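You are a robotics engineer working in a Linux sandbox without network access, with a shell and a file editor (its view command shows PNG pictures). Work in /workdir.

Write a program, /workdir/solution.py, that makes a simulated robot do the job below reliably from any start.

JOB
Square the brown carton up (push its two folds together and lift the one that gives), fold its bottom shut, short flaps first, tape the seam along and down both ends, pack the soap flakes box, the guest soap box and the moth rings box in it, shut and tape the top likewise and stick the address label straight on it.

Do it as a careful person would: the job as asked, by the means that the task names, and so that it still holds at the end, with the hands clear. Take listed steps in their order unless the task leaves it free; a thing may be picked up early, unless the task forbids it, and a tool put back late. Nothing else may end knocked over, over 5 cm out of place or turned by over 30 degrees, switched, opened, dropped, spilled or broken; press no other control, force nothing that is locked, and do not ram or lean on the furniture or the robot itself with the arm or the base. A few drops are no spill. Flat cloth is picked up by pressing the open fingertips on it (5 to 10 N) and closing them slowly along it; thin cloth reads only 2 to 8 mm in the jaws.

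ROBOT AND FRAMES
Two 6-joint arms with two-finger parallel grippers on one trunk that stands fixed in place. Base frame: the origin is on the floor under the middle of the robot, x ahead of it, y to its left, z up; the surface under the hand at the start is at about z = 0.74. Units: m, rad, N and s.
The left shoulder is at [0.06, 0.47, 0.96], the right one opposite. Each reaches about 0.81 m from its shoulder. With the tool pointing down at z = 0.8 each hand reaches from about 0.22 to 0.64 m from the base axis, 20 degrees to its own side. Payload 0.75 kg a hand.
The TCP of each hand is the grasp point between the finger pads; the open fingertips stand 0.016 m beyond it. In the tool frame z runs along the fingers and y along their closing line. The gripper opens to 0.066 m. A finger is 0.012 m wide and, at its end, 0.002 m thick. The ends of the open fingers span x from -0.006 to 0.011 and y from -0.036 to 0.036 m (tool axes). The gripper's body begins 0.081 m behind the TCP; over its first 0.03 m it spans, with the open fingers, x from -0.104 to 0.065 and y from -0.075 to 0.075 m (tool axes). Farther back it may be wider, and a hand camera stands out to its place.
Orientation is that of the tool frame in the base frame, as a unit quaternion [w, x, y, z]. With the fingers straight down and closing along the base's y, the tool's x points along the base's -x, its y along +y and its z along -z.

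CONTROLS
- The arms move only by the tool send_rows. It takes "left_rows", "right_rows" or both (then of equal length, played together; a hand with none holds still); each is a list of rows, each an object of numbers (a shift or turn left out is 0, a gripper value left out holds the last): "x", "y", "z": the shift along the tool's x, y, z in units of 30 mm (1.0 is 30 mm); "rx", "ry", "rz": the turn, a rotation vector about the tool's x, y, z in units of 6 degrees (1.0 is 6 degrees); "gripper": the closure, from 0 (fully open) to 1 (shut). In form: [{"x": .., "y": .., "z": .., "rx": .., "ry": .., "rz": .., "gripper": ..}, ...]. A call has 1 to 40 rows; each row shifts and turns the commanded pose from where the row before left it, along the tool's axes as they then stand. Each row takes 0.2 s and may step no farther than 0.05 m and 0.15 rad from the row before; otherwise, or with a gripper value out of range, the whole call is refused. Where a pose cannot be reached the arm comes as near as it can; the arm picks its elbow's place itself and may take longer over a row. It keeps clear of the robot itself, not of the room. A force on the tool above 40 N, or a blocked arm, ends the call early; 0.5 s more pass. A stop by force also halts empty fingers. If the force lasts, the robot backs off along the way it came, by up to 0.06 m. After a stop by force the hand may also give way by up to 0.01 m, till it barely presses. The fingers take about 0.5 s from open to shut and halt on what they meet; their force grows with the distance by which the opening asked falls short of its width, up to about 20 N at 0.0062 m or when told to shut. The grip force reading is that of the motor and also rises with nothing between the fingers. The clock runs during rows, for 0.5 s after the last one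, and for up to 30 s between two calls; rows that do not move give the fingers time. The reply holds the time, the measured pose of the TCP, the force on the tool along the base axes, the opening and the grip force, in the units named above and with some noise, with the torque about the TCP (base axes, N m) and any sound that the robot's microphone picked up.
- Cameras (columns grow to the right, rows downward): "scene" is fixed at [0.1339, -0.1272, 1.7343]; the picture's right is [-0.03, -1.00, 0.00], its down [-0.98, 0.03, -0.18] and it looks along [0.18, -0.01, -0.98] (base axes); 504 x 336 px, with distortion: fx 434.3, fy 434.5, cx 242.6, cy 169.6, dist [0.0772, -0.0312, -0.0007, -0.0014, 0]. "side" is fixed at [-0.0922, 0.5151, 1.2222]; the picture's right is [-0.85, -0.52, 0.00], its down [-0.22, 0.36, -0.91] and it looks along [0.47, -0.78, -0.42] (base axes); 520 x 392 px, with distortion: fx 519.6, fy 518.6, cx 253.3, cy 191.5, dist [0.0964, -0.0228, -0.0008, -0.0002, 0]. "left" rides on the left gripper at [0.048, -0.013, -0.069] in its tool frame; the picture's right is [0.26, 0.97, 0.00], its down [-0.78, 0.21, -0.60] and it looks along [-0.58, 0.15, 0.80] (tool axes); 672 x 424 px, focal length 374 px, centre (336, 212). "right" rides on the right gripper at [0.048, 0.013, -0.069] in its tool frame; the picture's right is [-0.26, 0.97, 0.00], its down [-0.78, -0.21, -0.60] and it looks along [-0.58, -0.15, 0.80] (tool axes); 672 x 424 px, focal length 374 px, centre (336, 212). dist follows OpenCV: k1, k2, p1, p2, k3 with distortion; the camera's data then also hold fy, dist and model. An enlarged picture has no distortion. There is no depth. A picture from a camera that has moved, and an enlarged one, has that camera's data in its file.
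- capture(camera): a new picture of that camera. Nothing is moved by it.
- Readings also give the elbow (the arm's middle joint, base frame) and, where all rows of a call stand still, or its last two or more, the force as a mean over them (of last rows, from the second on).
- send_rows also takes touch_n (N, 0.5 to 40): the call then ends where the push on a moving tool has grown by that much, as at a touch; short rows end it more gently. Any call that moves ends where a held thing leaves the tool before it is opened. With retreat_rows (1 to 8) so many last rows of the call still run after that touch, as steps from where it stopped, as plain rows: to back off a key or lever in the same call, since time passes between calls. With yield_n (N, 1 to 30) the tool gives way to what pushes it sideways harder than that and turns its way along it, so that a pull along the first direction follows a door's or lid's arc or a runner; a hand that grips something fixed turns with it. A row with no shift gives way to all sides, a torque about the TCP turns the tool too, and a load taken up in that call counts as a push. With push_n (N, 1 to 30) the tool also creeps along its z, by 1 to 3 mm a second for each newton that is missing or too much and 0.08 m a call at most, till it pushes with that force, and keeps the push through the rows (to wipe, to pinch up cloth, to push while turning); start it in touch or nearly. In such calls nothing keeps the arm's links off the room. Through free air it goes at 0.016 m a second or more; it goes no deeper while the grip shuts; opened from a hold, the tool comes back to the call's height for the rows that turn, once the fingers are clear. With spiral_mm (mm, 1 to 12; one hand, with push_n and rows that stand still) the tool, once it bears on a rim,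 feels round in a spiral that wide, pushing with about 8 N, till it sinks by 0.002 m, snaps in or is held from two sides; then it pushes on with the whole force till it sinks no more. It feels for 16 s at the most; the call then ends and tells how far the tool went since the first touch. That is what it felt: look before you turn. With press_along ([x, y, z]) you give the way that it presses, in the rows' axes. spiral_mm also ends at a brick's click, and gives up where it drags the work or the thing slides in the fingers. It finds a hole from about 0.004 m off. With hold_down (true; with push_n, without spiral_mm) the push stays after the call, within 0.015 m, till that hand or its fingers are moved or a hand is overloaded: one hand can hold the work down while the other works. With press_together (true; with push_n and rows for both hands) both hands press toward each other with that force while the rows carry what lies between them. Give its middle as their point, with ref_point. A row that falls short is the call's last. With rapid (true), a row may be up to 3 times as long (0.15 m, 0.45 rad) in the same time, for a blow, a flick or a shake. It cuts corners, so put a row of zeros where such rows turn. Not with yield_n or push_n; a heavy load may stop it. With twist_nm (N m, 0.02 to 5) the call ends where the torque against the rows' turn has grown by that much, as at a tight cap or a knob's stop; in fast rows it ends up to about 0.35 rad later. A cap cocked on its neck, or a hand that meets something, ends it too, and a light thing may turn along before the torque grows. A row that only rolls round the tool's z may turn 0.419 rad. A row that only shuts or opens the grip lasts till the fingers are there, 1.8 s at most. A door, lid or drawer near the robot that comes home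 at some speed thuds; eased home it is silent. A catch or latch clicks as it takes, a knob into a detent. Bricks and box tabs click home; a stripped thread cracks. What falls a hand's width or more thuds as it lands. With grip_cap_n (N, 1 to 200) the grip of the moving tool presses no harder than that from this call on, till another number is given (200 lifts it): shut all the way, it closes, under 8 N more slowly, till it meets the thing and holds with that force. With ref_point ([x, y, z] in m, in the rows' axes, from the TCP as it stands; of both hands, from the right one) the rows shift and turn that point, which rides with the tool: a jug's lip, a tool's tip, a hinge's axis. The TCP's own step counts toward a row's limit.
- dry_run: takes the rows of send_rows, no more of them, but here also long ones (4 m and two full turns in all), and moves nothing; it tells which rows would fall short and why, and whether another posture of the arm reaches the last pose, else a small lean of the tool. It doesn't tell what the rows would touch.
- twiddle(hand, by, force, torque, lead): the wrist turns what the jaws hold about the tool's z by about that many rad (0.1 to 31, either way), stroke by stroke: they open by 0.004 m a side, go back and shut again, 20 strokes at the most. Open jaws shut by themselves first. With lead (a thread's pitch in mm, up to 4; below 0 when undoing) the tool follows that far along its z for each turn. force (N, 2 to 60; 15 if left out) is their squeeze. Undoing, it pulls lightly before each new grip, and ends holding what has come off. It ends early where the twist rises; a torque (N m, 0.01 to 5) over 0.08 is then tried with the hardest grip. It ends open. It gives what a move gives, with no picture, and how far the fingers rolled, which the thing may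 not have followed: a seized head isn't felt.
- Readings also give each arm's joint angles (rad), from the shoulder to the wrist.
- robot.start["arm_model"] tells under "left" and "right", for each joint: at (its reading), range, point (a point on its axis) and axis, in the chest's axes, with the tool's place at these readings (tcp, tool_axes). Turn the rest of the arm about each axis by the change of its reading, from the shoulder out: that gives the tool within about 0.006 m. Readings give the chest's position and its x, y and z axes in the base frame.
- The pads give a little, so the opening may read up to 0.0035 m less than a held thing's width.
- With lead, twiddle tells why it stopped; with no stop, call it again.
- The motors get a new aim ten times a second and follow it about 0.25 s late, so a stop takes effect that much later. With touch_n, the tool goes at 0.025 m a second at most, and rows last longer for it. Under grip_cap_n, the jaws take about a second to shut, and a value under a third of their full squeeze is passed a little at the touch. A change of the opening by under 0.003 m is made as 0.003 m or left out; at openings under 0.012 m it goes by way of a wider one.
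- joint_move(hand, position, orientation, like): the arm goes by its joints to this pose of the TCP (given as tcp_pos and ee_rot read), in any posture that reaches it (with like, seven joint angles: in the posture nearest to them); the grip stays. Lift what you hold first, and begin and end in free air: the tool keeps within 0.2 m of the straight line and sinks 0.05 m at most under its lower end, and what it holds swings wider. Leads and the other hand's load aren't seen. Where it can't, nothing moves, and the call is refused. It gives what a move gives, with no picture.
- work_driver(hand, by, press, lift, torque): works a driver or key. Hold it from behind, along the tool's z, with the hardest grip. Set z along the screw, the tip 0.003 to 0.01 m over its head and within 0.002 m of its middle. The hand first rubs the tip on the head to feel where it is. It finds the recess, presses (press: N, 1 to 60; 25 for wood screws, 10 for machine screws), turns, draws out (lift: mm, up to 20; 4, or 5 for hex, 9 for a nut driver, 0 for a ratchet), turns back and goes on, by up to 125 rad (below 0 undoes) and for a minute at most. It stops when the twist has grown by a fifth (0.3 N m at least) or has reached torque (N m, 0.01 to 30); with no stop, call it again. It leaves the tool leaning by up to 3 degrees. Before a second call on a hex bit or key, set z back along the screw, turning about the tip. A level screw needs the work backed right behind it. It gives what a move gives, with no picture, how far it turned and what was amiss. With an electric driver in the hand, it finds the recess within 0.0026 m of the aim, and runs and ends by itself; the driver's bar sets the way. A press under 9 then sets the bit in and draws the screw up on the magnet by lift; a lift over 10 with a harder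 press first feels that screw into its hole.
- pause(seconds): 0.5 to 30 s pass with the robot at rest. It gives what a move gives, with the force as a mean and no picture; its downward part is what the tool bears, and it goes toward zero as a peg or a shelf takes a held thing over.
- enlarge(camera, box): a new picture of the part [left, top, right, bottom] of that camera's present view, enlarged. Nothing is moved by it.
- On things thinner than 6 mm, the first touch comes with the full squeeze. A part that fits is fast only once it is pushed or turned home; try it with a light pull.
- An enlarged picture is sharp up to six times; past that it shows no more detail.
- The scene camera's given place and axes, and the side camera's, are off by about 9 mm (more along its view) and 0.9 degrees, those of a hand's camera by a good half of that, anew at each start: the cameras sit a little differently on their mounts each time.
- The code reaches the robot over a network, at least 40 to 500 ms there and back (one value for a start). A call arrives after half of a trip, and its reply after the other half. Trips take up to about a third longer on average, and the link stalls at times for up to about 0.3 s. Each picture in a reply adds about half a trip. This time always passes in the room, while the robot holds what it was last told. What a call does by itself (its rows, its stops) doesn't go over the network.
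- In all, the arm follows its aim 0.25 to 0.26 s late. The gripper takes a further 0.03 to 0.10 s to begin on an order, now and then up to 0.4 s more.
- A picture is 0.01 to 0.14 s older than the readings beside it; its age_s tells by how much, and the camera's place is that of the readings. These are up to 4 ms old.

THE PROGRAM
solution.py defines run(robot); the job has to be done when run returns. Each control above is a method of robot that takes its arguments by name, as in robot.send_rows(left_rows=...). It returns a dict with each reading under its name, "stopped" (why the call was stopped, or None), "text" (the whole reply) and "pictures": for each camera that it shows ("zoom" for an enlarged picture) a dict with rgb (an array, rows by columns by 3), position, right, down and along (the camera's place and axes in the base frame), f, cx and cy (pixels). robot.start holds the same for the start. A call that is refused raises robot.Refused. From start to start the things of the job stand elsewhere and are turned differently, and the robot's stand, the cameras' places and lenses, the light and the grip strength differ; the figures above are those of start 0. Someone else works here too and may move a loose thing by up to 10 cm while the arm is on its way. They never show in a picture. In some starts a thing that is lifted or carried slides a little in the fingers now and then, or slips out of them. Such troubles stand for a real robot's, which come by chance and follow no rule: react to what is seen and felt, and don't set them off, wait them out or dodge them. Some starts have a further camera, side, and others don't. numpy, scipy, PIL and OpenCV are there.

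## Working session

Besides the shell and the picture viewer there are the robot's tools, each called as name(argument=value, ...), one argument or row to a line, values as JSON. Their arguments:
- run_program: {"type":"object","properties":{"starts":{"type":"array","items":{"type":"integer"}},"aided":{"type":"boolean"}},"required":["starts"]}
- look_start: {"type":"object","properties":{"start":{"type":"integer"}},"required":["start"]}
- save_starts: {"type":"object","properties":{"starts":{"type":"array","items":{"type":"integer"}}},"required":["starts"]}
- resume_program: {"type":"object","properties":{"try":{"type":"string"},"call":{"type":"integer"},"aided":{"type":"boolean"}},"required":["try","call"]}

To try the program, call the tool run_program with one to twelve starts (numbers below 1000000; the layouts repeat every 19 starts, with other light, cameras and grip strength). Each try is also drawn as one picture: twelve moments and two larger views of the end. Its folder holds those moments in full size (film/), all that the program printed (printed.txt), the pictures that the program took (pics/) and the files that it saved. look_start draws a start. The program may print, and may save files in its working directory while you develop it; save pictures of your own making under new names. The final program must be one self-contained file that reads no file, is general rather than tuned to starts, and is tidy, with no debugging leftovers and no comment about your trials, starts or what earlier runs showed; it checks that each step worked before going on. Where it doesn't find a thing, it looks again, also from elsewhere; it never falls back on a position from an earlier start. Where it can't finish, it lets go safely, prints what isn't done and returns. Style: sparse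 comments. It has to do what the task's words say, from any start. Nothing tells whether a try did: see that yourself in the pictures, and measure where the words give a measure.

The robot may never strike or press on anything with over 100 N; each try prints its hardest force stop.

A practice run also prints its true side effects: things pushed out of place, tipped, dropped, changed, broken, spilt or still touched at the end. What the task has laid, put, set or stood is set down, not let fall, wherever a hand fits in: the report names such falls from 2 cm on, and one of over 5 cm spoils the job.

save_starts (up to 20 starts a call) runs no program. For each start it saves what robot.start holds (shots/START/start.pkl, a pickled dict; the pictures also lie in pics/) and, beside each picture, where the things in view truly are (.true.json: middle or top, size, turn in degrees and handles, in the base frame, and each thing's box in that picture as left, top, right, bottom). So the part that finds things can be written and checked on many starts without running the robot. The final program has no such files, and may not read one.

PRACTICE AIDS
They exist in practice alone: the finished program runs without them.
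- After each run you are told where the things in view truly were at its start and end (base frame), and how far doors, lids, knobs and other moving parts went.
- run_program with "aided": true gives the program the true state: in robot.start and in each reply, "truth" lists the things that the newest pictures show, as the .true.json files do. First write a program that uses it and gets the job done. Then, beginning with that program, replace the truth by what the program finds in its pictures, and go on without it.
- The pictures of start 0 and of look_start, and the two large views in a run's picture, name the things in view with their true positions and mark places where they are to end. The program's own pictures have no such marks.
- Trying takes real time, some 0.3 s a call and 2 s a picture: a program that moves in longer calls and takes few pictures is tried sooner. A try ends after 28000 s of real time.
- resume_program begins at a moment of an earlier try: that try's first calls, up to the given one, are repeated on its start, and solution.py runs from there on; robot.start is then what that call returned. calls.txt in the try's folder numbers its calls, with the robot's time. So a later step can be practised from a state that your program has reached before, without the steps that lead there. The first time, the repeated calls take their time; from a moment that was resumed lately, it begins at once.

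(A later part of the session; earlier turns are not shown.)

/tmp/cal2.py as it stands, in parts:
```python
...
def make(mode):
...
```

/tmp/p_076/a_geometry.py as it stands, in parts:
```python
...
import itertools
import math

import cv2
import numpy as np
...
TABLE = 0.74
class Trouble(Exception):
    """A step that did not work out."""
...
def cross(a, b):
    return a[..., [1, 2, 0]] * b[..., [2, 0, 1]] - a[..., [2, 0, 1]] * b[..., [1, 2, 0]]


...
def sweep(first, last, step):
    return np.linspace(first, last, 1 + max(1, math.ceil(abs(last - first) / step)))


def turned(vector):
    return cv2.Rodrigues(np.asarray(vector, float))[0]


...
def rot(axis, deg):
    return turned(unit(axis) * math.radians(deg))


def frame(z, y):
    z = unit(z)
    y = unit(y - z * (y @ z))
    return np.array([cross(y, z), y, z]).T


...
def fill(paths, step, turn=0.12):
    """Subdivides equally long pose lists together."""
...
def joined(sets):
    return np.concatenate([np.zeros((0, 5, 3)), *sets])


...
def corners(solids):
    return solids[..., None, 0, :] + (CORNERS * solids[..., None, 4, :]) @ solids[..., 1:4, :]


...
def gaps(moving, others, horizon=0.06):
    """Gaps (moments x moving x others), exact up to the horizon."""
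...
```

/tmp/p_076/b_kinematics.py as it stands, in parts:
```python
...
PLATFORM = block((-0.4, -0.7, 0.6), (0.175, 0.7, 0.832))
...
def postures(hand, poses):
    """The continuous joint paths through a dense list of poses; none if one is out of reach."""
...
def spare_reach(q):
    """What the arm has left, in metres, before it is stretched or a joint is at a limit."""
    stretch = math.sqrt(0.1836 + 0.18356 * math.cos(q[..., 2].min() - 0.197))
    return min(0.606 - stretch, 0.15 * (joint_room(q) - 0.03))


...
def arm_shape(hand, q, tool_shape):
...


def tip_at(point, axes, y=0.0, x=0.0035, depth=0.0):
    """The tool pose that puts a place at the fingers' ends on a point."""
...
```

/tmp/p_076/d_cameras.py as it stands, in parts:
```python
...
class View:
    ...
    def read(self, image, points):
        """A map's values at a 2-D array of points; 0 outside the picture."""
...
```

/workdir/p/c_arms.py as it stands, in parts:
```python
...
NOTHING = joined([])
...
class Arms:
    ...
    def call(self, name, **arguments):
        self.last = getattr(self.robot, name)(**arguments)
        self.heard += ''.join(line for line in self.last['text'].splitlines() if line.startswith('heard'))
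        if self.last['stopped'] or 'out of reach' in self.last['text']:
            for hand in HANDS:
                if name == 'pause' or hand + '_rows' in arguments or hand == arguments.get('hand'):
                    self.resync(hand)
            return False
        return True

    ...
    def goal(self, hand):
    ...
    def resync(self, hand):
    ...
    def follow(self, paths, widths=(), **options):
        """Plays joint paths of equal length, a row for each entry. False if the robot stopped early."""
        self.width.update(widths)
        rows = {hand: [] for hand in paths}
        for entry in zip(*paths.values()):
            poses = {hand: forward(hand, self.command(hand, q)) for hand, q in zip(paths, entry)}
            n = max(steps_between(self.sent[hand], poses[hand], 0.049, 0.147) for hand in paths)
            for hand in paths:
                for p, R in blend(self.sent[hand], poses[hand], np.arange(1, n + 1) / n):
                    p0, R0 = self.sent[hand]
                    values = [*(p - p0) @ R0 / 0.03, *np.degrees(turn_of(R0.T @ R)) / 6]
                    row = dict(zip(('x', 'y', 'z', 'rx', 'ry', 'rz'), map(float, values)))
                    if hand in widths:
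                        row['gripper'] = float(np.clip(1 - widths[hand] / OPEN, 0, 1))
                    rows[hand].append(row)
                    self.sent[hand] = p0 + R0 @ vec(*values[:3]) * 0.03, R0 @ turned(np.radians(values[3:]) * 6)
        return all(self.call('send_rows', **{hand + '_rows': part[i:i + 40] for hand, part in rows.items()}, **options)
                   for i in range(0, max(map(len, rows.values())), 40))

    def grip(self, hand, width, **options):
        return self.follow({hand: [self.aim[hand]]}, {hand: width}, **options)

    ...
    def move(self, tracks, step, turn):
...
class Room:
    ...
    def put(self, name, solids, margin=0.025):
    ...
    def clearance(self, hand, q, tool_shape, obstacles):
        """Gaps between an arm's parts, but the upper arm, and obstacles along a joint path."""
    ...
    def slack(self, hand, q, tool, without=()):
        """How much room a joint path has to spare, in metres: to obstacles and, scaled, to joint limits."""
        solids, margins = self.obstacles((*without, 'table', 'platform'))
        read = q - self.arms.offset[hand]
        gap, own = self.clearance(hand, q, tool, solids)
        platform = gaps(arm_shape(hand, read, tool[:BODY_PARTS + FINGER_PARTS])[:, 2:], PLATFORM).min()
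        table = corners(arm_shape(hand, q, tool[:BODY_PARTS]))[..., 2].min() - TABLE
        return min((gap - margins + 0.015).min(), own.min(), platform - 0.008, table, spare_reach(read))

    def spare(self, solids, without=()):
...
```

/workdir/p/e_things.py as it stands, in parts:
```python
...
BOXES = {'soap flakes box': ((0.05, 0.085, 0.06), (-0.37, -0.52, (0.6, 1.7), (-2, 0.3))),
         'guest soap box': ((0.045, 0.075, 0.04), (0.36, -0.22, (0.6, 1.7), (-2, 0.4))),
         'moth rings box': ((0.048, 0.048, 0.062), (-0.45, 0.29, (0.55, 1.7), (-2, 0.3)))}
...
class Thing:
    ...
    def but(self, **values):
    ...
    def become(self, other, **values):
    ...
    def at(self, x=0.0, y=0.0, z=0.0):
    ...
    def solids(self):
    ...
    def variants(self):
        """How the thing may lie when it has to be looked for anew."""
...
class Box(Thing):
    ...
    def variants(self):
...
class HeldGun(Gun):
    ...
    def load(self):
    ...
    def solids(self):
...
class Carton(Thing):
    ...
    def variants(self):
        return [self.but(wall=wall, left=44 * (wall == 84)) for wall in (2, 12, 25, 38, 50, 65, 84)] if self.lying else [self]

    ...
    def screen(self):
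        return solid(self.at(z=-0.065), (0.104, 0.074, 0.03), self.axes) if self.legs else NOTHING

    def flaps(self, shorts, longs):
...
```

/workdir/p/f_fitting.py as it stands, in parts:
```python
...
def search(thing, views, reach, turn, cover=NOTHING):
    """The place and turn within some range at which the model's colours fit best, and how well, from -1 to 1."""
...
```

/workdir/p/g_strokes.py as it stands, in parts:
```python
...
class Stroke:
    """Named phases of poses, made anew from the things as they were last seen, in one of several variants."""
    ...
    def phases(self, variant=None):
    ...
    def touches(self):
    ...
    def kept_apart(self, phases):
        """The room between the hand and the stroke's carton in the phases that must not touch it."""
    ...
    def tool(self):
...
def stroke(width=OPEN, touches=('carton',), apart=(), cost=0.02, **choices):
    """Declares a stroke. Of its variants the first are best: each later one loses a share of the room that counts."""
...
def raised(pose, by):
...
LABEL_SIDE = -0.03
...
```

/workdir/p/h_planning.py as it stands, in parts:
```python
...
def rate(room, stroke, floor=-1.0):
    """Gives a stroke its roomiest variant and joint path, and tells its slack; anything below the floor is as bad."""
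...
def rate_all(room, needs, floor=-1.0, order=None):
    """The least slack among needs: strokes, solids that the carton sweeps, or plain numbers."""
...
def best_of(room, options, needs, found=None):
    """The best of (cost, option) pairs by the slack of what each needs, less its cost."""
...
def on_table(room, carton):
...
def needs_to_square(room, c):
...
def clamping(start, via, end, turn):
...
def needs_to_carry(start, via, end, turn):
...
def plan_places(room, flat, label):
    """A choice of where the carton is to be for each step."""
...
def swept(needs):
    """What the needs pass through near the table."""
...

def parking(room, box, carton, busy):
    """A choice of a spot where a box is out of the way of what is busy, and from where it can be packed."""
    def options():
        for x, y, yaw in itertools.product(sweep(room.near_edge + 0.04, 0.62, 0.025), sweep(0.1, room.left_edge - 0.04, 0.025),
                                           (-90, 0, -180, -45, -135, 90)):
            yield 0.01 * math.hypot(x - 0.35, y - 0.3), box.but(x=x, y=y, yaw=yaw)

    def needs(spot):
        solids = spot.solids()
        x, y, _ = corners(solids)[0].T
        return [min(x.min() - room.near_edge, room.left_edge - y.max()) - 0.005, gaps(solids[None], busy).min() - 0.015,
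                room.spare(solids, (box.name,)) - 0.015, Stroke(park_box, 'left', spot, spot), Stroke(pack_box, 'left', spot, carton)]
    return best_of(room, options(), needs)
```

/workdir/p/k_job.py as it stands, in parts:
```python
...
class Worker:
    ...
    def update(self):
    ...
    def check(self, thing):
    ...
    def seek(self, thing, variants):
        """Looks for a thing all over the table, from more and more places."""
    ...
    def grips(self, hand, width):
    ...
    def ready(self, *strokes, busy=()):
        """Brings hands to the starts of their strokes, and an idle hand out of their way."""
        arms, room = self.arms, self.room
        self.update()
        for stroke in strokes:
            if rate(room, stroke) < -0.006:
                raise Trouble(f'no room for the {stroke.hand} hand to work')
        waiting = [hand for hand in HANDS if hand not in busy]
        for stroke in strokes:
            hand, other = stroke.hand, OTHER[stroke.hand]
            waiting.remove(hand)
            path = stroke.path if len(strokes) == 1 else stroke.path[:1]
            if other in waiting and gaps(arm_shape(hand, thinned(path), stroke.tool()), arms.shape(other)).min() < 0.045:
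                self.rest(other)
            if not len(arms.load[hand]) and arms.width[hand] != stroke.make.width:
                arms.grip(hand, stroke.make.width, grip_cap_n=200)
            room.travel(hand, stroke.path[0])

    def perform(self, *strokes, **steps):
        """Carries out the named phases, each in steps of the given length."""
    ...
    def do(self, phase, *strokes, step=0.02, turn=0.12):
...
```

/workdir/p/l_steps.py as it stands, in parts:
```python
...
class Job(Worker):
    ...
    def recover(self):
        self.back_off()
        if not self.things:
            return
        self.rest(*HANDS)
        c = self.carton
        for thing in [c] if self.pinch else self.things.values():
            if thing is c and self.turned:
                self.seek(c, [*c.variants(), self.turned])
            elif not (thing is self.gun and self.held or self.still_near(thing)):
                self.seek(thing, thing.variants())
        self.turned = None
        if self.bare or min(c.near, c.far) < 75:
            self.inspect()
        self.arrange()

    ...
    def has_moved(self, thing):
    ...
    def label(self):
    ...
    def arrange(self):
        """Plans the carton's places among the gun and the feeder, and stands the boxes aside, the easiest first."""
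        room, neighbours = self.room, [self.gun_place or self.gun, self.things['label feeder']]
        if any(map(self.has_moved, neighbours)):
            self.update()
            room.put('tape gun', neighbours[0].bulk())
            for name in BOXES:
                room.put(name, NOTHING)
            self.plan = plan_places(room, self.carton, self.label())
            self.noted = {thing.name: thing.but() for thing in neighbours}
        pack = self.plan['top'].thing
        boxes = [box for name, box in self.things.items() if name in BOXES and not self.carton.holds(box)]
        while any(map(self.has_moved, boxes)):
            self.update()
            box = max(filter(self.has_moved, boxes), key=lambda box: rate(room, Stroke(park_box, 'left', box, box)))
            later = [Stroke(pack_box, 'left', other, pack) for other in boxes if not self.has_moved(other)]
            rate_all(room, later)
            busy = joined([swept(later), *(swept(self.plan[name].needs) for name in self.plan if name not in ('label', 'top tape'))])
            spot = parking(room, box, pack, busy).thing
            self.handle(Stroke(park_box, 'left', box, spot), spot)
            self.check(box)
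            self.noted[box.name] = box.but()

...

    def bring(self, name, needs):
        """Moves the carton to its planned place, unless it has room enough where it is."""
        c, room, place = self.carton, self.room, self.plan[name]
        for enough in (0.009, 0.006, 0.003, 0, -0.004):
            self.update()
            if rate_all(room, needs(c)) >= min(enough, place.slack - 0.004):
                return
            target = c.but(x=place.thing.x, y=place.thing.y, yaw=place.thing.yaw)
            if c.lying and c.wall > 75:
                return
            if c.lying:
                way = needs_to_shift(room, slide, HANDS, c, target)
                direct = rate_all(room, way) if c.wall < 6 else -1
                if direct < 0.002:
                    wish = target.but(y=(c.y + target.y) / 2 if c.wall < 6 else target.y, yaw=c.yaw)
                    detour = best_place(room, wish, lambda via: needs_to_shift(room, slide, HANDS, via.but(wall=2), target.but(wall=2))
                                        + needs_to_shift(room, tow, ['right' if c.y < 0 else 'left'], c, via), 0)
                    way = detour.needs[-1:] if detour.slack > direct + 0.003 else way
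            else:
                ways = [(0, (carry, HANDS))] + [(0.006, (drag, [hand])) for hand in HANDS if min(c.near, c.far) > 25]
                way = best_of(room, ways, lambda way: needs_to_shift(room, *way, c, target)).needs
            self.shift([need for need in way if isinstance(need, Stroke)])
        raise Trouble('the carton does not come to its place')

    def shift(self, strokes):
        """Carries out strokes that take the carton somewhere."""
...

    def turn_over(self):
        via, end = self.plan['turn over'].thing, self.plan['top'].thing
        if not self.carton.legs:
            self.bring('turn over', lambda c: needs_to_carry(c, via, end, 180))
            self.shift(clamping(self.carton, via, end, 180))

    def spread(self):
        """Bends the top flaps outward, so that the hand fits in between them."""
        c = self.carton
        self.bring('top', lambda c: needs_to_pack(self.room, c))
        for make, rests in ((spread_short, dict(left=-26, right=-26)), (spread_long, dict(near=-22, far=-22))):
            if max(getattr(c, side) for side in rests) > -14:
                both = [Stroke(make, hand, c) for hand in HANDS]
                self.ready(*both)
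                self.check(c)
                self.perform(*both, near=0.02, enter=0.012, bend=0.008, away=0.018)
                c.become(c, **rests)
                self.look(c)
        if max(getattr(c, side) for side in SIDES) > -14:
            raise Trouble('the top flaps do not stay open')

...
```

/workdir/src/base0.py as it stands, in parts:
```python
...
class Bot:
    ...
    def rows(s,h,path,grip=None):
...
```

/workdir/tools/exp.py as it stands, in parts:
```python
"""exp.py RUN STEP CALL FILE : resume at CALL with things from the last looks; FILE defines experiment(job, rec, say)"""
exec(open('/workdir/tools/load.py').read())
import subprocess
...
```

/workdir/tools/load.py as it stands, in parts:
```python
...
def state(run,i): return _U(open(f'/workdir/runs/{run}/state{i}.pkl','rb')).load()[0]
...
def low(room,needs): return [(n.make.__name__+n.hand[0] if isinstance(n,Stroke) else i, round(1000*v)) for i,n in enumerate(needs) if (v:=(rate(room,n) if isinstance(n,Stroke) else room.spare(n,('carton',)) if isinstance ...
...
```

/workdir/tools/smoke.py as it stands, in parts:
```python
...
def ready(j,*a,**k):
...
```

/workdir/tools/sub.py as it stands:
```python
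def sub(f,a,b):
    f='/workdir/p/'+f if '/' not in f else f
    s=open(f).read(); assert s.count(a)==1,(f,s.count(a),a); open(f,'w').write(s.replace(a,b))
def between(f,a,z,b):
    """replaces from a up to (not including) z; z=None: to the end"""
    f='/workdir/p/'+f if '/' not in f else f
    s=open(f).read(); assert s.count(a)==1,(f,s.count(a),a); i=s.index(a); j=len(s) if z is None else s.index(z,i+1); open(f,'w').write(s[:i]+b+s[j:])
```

```bash
cd /workdir; cat > /tmp/ed2.py <<'E'
exec(open('/workdir/tools/sub.py').read())
between('h_planning.py','def parking(room, box, carton, busy):',None,'''def free_spot(room, box, wish, ys, more):
    """A spot near a wished one where a box stands free, where the left hand can take it, and that meets more needs."""
    def needs(spot):
        x, y, _ = corners(spot.solids())[0].T
        return [min(x.min() - room.near_edge, room.left_edge - y.max()) - 0.005, room.spare(spot.solids(), (box.name,)) - 0.015,
                Stroke(park_box, 'left', spot, spot), *more(spot)]
    spots = itertools.product(sweep(room.near_edge + 0.04, 0.62, 0.025), sweep(*ys, 0.025), (-90, 0, -180, -45, -135, 90))
    return best_of(room, [(0.01 * math.dist((x, y), wish), box.but(x=x, y=y, yaw=yaw)) for x, y, yaw in spots], needs).thing


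def parking_spot(room, box, carton, busy):
    """Out of the way of what is busy, and good to pack from."""
    return free_spot(room, box, (0.35, 0.3), (0.1, room.left_edge - 0.04), lambda spot: [
        gaps(spot.solids()[None], busy).min() - 0.015, Stroke(pack_box, 'left', spot, carton)])


def relay_spot(room, box):
    """Within reach of both hands."""
    return free_spot(room, box, (0.3, 0.02), (-0.05, 0.1), lambda spot: [Stroke(park_box, 'right', spot, spot)])


''')
between('l_steps.py','''        while any(map(self.has_moved, boxes)):''','''    def bring(self''','''
        def ease(box, hand='left'):
            return rate(room, Stroke(park_box, hand, box, box))
        while any(map(self.has_moved, boxes)):
            self.update()
            box = max(filter(self.has_moved, boxes), key=ease)
            if ease(box) < min(ease(box, 'right') - 0.005, 0) and not self.held:
                spot = relay_spot(room, box)
                self.handle(Stroke(park_box, 'right', box, spot), spot)
                self.check(box)
            later = [Stroke(pack_box, 'left', other, pack) for other in boxes if not self.has_moved(other)]
            rate_all(room, later)
            busy = joined([swept(later), *(swept(self.plan[name].needs) for name in self.plan if name not in ('label', 'top tape'))])
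            spot = parking_spot(room, box, pack, busy)
            self.handle(Stroke(park_box, 'left', box, spot), spot)
            self.check(box)
            self.noted[box.name] = box.but()

    def handle(self, stroke, target):
        arms, hand, box = self.arms, stroke.hand, stroke.things[0]
        self.ready(stroke)
        self.check(box)
        self.do('near', stroke)
        self.check(box)
        self.do('around', stroke, step=0.01)
        arms.grip(hand, 0, grip_cap_n=12)
        for phase, step in dict(lift=0.025, go=0.025, over=0.02, above=0.015, down=0.004).items():
            if not self.grips(hand, box.size[0]):
                raise Trouble(f'the {box.name} is not in the hand')
            if not arms.move({hand: stroke[phase]}, step, 0.12) and self.grips(hand, box.size[0]):
                here, (lifted,), (gripped,) = arms.goal(hand), stroke['lift'], stroke['around']
                self.move({hand: [raised(here, lifted[0][2] - here[0][2]), lifted, raised(gripped, 0.015)]}, 0.015)
                self.do('around', stroke, step=0.004)
                raise Trouble(f'the {box.name} met something on its way')
        arms.grip(hand, box.size[0] + 0.008)
        self.perform(stroke, out=0.01, away=0.025)
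        box.become(target)

''')
# a taped carton on its side
sub('e_things.py','''        return [self.but(wall=wall, left=44 * (wall == 84)) for wall in (2, 12, 25, 38, 50, 65, 84)] if self.lying else [self]''',
'''        if self.legs or not self.lying:
            return [self]
        return [self.but(wall=wall, left=44 * (wall == 84)) for wall in (2, 12, 25, 38, 50, 65, 84)]''')
sub('e_things.py','self.axes) if self.legs else NOTHING','self.axes) if self.legs and not self.lying else NOTHING')
sub('l_steps.py','''self.seek(c, [*c.variants(), self.turned])''','''self.seek(c, [*c.variants(), self.turned] + [self.turned.but(lying=True)] * bool(self.turned.legs))''')
between('l_steps.py','    def turn_over(self):','    def spread(self):','''    def turn_over(self):
        via, end = self.plan['turn over'].thing, self.plan['top'].thing
        if self.carton.lying:
            self.shift(clamping(self.carton, self.plan['stand'].thing, end, 90))
        elif not self.carton.legs:
            self.bring('turn over', lambda c: needs_to_carry(c, via, end, 180))
            self.shift(clamping(self.carton, via, end, 180))

''')
E
python /tmp/ed2.py; grep -rn "parking" p tools | grep -v "\.pyc" | cut -c1-140; cat > /tmp/plans.py <<'E'
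exec(open('/workdir/tools/load.py').read())
RUNS={0:'076_start0',14:'076_start14',**{s:f'078_start{s}' for s in (1,2,3,5,6,7,8,10,11,12)},**{s:f'083_start{s}' for s in (4,9,13,15,16,17,18)}}
for s in map(int,sys.argv[1:]):
    job=state(RUNS[s],1); job.update(); room=job.room
    for n in BOXES: room.put(n,NOTHING)
    t=time.time(); plan=plan_places(room,job.carton,job.label())
    print(s,'%.0fs'%(time.time()-t),*(f'{k} {v.slack*1e3:.0f}'+(str([a for a in low(room,v.needs) if a[1]<4]).replace("'","") if v.slack<0.004 else '') for k,v in plan.items()),sep=' | ',flush=True)
E
OMP_NUM_THREADS=1 timeout 570 python /tmp/plans.py 17 16 9 13 15 18 4 0 1 2 2>&1 | cut -c1-330
```

```text
p/l_steps.py:91:            spot = parking_spot(room, box, pack, busy)
p/h_planning.py:160:def parking_spot(room, box, carton, busy):
17 | 45s | bottom 12 | square -6[(bracel, -6), (stop_foldl, -6)] | stand 9 | top 4[] | bottom tape 10 | turn over 2[(0, 2), (carryl, 2)] | top tape 12 | label -13[(take_labell, -13)]
16 | 4s | bottom 15 | square 13 | stand 15 | top 4[] | bottom tape 10 | turn over 12 | top tape 12 | label 15
9 | 8s | bottom 15 | square 8 | stand 11 | top 3[(hold_longl, 3)] | bottom tape 7 | turn over 9 | top tape 12 | label 4[]
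13 | 5s | bottom 14 | square 9 | stand 15 | top 13 | bottom tape 10 | turn over 12 | top tape 12 | label 15
15 | 4s | bottom 15 | square 10 | stand 15 | top 3[(hold_longl, 3)] | bottom tape 7 | turn over 14 | top tape 12 | label 15
18 | 4s | bottom 15 | square 13 | stand 15 | top 2[(hold_longl, 2)] | bottom tape 7 | turn over 12 | top tape 12 | label 15
4 | 4s | bottom 15 | square 13 | stand 15 | top 5 | bottom tape 10 | turn over 14 | top tape 12 | label 15
0 | 8s | bottom 15 | square 0[(1, 0), (stop_foldl, 0)] | stand 0[(0, 0)] | top 4[] | bottom tape 7 | turn over 7 | top tape 12 | label 15
1 | 4s | bottom 15 | square 10 | stand 15 | top 5 | bottom tape 7 | turn over 14 | top tape 12 | label 15
2 | 4s | bottom 15 | square 12 | stand 15 | top 5 | bottom tape 10 | turn over 15 | top tape 12 | label 15
```

```bash
cd /workdir; python - <<'E'
exec(open('/workdir/tools/sub.py').read())
sub('c_arms.py','platform - 0.008, table','2 * (platform - 0.007), table')
E
cat >> tools/load.py <<'E'
RUNS={0:'076_start0',14:'076_start14',**{s:f'078_start{s}' for s in (1,2,3,5,6,7,8,10,11,12)},**{s:f'083_start{s}' for s in (4,9,13,15,16,17,18)}}
def why(room,s,variants=None):
    """what limits each variant of a stroke"""
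    h=s.hand; tool=s.tool()
    for v in variants or s.make.variants:
        ph=s.phases(v); poses=[p for x in ph.values() for p in x]; P=postures(h,fill({h:poses},0.04,0.3)[h])
        if not P: print(v,'out of reach')
        for q in P:
            q-=2*np.pi*np.round((q.max(0)+q.min(0))/(4*np.pi)); read=q-room.arms.offset[h]
            if spare_reach(read)<-0.03: continue
            out={n:(room.clearance(h,q,tool,S)[0].min()-m+0.015) for n,(S,m) in room.things.items() if len(S) and n not in (*s.touches(),'table','platform')}
            g=gaps(arm_shape(h,read,tool[:17])[:,2:],PLATFORM)
            out.update(reach=spare_reach(read),platgap=g.min(),table=corners(arm_shape(h,q,tool[:5]))[...,2].min()-TABLE,apart=s.kept_apart(ph))
            print(v,{k:round(x*1e3) for k,x in out.items() if x<0.014},'at %d/%d part %d'%(g.min((1,2)).argmin(),len(q),g.min((0,2)).argmin()+2))
E
cat > /tmp/t22.py <<'E'
exec(open('/workdir/tools/load.py').read())
job=state(RUNS[17],1); job.update(); room=job.room
for n in BOXES: room.put(n,NOTHING)
c=job.carton.but(lying=False,wall=90,legs=90,x=0.36,y=-0.156,yaw=-90).flaps(90,90)
why(room,Stroke(take_label,'left',job.label(),c),[dict(sign=s,turn=t) for t in (-5,-25,-45,-60) for s in (1,-1)])
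E
OMP_NUM_THREADS=1 python /tmp/t22.py | cut -c1-200
```

```text
{'sign': 1, 'turn': -5} {'platgap': -6} at 3/20 part 3
{'sign': -1, 'turn': -5} {'reach': 6, 'platgap': -5} at 3/20 part 3
{'sign': 1, 'turn': -25} {'platgap': -7} at 2/20 part 4
{'sign': -1, 'turn': -25} {'reach': -27, 'platgap': -8} at 2/20 part 4
{'sign': 1, 'turn': -45} out of reach
{'sign': -1, 'turn': -45} out of reach
{'sign': 1, 'turn': -60} out of reach
{'sign': -1, 'turn': -60} out of reach
```

```bash
cd /workdir; cat > /tmp/ed3.py <<'E'
exec(open('/workdir/tools/sub.py').read())
between('g_strokes.py',"@stroke(0.026, touches=('carton', 'label feeder')","                lay=[raised(pose(spot",'''@stroke(0.026, touches=('carton', 'label feeder'), apart=('start', 'near', 'around', 'peel'),
        sign=(1, -1), turn=(-25, -45, -5), dip=(12, 22))
def take_label(hand, label, c, sign, turn, dip):
    """Pinches the end that juts out of the feeder, and lays the label's other end down first."""
    def pose(point, way, pitch, back=0.0):
        ahead = rot(Z, turn) @ way
        return tip_at(point - back * (ahead - 0.2 * Z), rot(cross(Z, way), pitch) @ frame(ahead, sign * Z))
    end, spot, way = label.at(0, -0.042), c.at(-0.042, LABEL_SIDE, 0.002), c.ex
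    high = max(spot[2] + 0.07 - end[2], 0.06)
    return dict(start=[raised(pose(end, label.ey, dip, 0.06), 0.06)], near=[pose(end, label.ey, dip, 0.04)],
                around=[pose(end, label.ey, dip)], peel=[raised(pose(end, label.ey, dip, 0.02), 0.03)],
                go=[raised(pose(end, label.ey, dip, 0.03), high), raised(pose(spot, way, 28), 0.07)],
''')
E
python /tmp/ed3.py; OMP_NUM_THREADS=1 timeout 570 python /tmp/plans.py 17 16 9 15 18 0 3 5 6 7 8 10 11 12 14 2>&1 | cut -c1-330
```

```text
17 | 41s | bottom 12 | square -9[(1, -2), (bracel, -9), (stop_foldl, -7)] | stand 2[(0, 2)] | top 10 | bottom tape 10 | turn over 1[(carryl, 1)] | top tape 12 | label 15
16 | 3s | bottom 15 | square 13 | stand 15 | top 11 | bottom tape 10 | turn over 12 | top tape 12 | label 15
9 | 5s | bottom 15 | square 12 | stand 11 | top 7 | bottom tape 7 | turn over 11 | top tape 12 | label 15
15 | 3s | bottom 15 | square 10 | stand 15 | top 7 | bottom tape 7 | turn over 14 | top tape 12 | label 15
18 | 3s | bottom 15 | square 13 | stand 15 | top 7 | bottom tape 7 | turn over 12 | top tape 12 | label 15
0 | 9s | bottom 15 | square 1[(1, 2), (bracel, 1)] | stand 2[(0, 2)] | top 9 | bottom tape 7 | turn over 12 | top tape 12 | label 15
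3 | 54s | bottom 15 | square 7 | stand 7 | top 8 | bottom tape 10 | turn over 6 | top tape 12 | label 15
5 | 7s | bottom 14 | square 13 | stand 10 | top 9 | bottom tape 7 | turn over 12 | top tape 12 | label 15
6 | 7s | bottom 15 | square 11 | stand 11 | top 8 | bottom tape 10 | turn over 13 | top tape 12 | label 15
7 | 5s | bottom 15 | square 14 | stand 10 | top 6 | bottom tape 10 | turn over 12 | top tape 12 | label 12
8 | 5s | bottom 14 | square 13 | stand 10 | top 10 | bottom tape 7 | turn over 12 | top tape 12 | label 15
10 | 4s | bottom 14 | square 14 | stand 15 | top 9 | bottom tape 7 | turn over 12 | top tape 12 | label 15
11 | 4s | bottom 15 | square 10 | stand 15 | top 11 | bottom tape 5 | turn over 13 | top tape 12 | label 15
12 | 3s | bottom 15 | square 13 | stand 15 | top 12 | bottom tape 7 | turn over 12 | top tape 12 | label 15
14 | 3s | bottom 15 | square 13 | stand 15 | top 10 | bottom tape 7 | turn over 12 | top tape 12 | label 15
```

```bash
cd /workdir; cat > /tmp/t22.py <<'E'
exec(open('/workdir/tools/load.py').read())
for s in (17,0):
    job=state(RUNS[s],1); job.update(); room=job.room
    for n in BOXES: room.put(n,NOTHING)
    p=state(RUNS[s],2).plan['square']; c=p.thing; print('LAYOUT',s,c.x,c.y,c.yaw,p.slack,room.near_edge,'on table',on_table(room,c))
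    N=needs_to_square(room,c)
    print({n:round(1e3*gaps(N[1][None],S).min()) for n,(S,m) in room.things.items() if len(S)})
    for st in N[2:]: print(st.make.__name__); why(room,st)
E
OMP_NUM_THREADS=1 python /tmp/t22.py | cut -c1-200
```

```text
LAYOUT 17 0.32599999999999996 -0.092 -90.0 -0.000528090520173212 0.19000000000000009 on table 0.07999999999999988
{'table': 0, 'platform': 28, 'behind': 60, 'side camera': 60, 'leaflet': 55, 'carton': -10, 'label feeder': 60, 'tape gun': 60}
brace
{'swing': 30, 'dip': 0.2, 'sign': 1} {'platgap': -10} at 20/24 part 6
{'swing': 30, 'dip': 0.2, 'sign': -1} {'reach': -26, 'platgap': -19} at 19/24 part 7
{'swing': 30, 'dip': 0.45, 'sign': 1} {'platgap': -6} at 20/24 part 6
{'swing': 10, 'dip': 0.2, 'sign': 1} {'reach': -3, 'platgap': -4} at 21/24 part 19
{'swing': 10, 'dip': 0.2, 'sign': 1} {'platgap': -3} at 20/24 part 19
{'swing': 10, 'dip': 0.2, 'sign': -1} {'platgap': -14} at 19/24 part 5
{'swing': 10, 'dip': 0.2, 'sign': -1} {'reach': -6, 'platgap': -9} at 19/24 part 5
{'swing': 10, 'dip': 0.45, 'sign': 1} {'platgap': 2} at 21/24 part 17
{'swing': 10, 'dip': 0.45, 'sign': 1} {'platgap': 2} at 21/24 part 6
{'swing': 10, 'dip': 0.45, 'sign': -1} {'platgap': -1} at 21/24 part 20
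{'swing': 10, 'dip': 0.45, 'sign': -1} {'platgap': 1} at 5/24 part 18
lift_fold
{'lean': 30} {} at 0/24 part 2
{'lean': 22} {} at 0/24 part 2
stop_fold
{} {'label feeder': -1, 'table': 12} at 0/25 part 2
{} {'label feeder': -1, 'reach': -20, 'table': 12} at 0/25 part 2
LAYOUT 0 0.32599999999999996 -0.092 -90.0 0.010151199742434867 0.1950000000000001 on table 0.07499999999999987
{'table': 1, 'platform': 28, 'behind': 60, 'side camera': 60, 'leaflet': 60, 'carton': -10, 'label feeder': 10, 'tape gun': 60}
brace
{'swing': 30, 'dip': 0.2, 'sign': 1} {'platgap': -4} at 16/24 part 5
{'swing': 30, 'dip': 0.45, 'sign': 1} {'platgap': 1} at 19/24 part 6
{'swing': 10, 'dip': 0.2, 'sign': 1} {'reach': -9, 'platgap': 6} at 17/24 part 5
{'swing': 10, 'dip': 0.2, 'sign': 1} {'platgap': -4} at 12/24 part 5
{'swing': 10, 'dip': 0.2, 'sign': -1} {'platgap': -7} at 13/24 part 5
{'swing': 10, 'dip': 0.2, 'sign': -1} {'reach': -12, 'platgap': -17} at 18/24 part 5
{'swing': 10, 'dip': 0.45, 'sign': 1} {'platgap': 13} at 21/24 part 6
{'swing': 10, 'dip': 0.45, 'sign': 1} {'platgap': 12} at 21/24 part 19
{'swing': 10, 'dip': 0.45, 'sign': -1} {'platgap': 11} at 21/24 part 20
{'swing': 10, 'dip': 0.45, 'sign': -1} {'reach': 12, 'platgap': 6} at 17/24 part 5
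lift_fold
{'lean': 30} {} at 0/24 part 2
{'lean': 30} {'reach': -29} at 0/24 part 2
{'lean': 22} {} at 0/24 part 2
{'lean': 22} {'reach': -29} at 0/24 part 2
stop_fold
{} {'label feeder': 0, 'table': 13} at 0/25 part 2
{} {'label feeder': 0, 'reach': -13, 'table': 13} at 0/25 part 2
```

```bash
cd /workdir; grep -rhoE ".{0,30}out of reach.{0,260}" runs/*/printed.txt runs/*/log.txt 2>/dev/null | sort | uniq | head -20 | cut -c1-300
```

```text
OP send_rows None ["left hand out of reach, approached as far as the arm can: row 23 (row 23: the arm would meet the robot's body; short by 0.003 m and 0.052 rad)"]
OP send_rows None ["left hand out of reach, approached as far as the arm can: row 4 (row 4: the arm would meet the robot's body; short by 0.007 m and 0.0 rad)"]
TEXT ["right hand out of reach, approached as far as the arm can: row 1 (row 1: the arm would meet the robot's body; short by 0.004 m and 0.0 rad)"]
TEXT ["right hand out of reach, approached as far as the arm can: row 1 (row 1: the arm would meet the robot's body; short by 0.006 m and 0.0 rad)"]
TEXT ["right hand out of reach, approached as far as the arm can: row 1 (row 1: the arm would meet the robot's body; short by 0.008 m and 0.0 rad)"]
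TEXT ["right hand out of reach, approached as far as the arm can: row 1 (row 1: the arm would meet the robot's body; short by 0.017 m and 0.017 rad)"]
TEXT ["right hand out of reach, approached as far as the arm can: row 6 (row 6: the arm would meet the robot's body; short by 0.012 m and 0.017 rad)"]
```

```bash
cd /workdir; cat > /tmp/ed4.py <<'E'
exec(open('/workdir/tools/sub.py').read())
sub('a_geometry.py','import math\n','import math\nimport re\n')
sub('c_arms.py','2 * (platform - 0.007), table','1.5 * (platform - 0.0055), table')
sub('c_arms.py',"if self.last['stopped'] or 'out of reach' in self.last['text']:","if self.last['stopped']:")
between('c_arms.py',"        return all(self.call('send_rows'","    def grip(self",'''        return self.play(rows, **options)

    def play(self, rows, **options):
        """A row that falls short ends its call; if it does so by little, the other rows still follow."""
        done, missed = 0, 0.0
        while done < max(map(len, rows.values())):
            if not self.call('send_rows', **{hand + '_rows': part[done:done + 40] for hand, part in rows.items()}, **options):
                return False
            short = re.search(r': row (\\d+) .*short by ([\\d.]+) m and ([\\d.]+) rad', self.last['text'])
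            if 'out of reach' in self.last['text']:
                missed += float(short[2]) + 0.07 * float(short[3]) if short else 1
                self.unsure.update(dict.fromkeys(rows, True))
            if missed > 0.02:
                for hand in rows:
                    self.resync(hand)
                return False
            done += int(short[1]) if short else 40
        return True

''')
sub('k_job.py','if rate(room, stroke) < -0.006:','if rate(room, stroke) < -0.009:')
E
python /tmp/ed4.py; cat tools/smoke.py | head -40; python tools/build.py dev | tail -1; OMP_NUM_THREADS=1 timeout 500 python tools/smoke.py 1 2>&1 | tail -5 | cut -c1-200;  OMP_NUM_THREADS=1 python /tmp/plans.py 17 | cut -c1-300
```

```text
"""runs the BUILT solution.py on the ideal robot with perception stubbed; forces one recover per step"""
import runpy,os,sys,pickle,types
os.makedirs('/tmp/smoke',exist_ok=True); os.chdir('/tmp/smoke')
G={'__name__':'sol'}; exec(compile(open('/workdir/solution.py').read(),'solution.py','exec'),G)
exec(open('/workdir/tools/dry.py').read(),D:={}); s=int(sys.argv[1]) if sys.argv[1:] else 5
T,leaflet,edges,fix=pickle.load(open(f'/workdir/shots/{s}/things.pkl','rb')); things={n:G[c](**v) for n,(c,v) in T.items()}
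r=D['Fake'](G,s); Fit=G['Fit']; cur={}
def cal(j): cur['j']=j; j.room.put('unseen',G['NOTHING']); j.rest(*G['HANDS']); j.eyes.white={k:G['np'].zeros(3) for k in j.eyes.fix}; return ()
G['Worker'].calibrate=cal; G['survey']=lambda *a:(things,leaflet,edges)
G['search']=lambda t,*a:(t,1); G['refine']=lambda t,*a:Fit(t.but(swing=0) if isinstance(t,G['HeldGun']) else t,0.9,1); G['bare_ends']=lambda *a:[]; G['overlap']=lambda *a:0
G['find']=lambda v,*a:Fit(v[0],.9,1); G['Worker'].grips=lambda j,h,w:True; G['Carton'].variants=lambda c:[c]
r0=G['Worker'].ready; n=[0]
def ready(j,*a,**k):
    n[0]+=1
    if sys.argv[2:] and n[0]%int(sys.argv[2])==0 and not k and a[0].make.__name__!='watch': raise G['Trouble']('test')
    return r0(j,*a,**k)
G['Worker'].ready=ready
G['run'](r); print('calls',r.calls)
if os.path.exists('log.txt'): os.system('grep -A12 FAILED log.txt | cut -c1-200')
2661 lines
finished | call 715 real 8
calls 716
17 | 41s | bottom 12 | square -6[(bracel, -5), (stop_foldl, -6)] | stand 9 | top 9 | bottom tape 10 | turn over 1[(carryl, 1)] | top tape 12 | label 15
```

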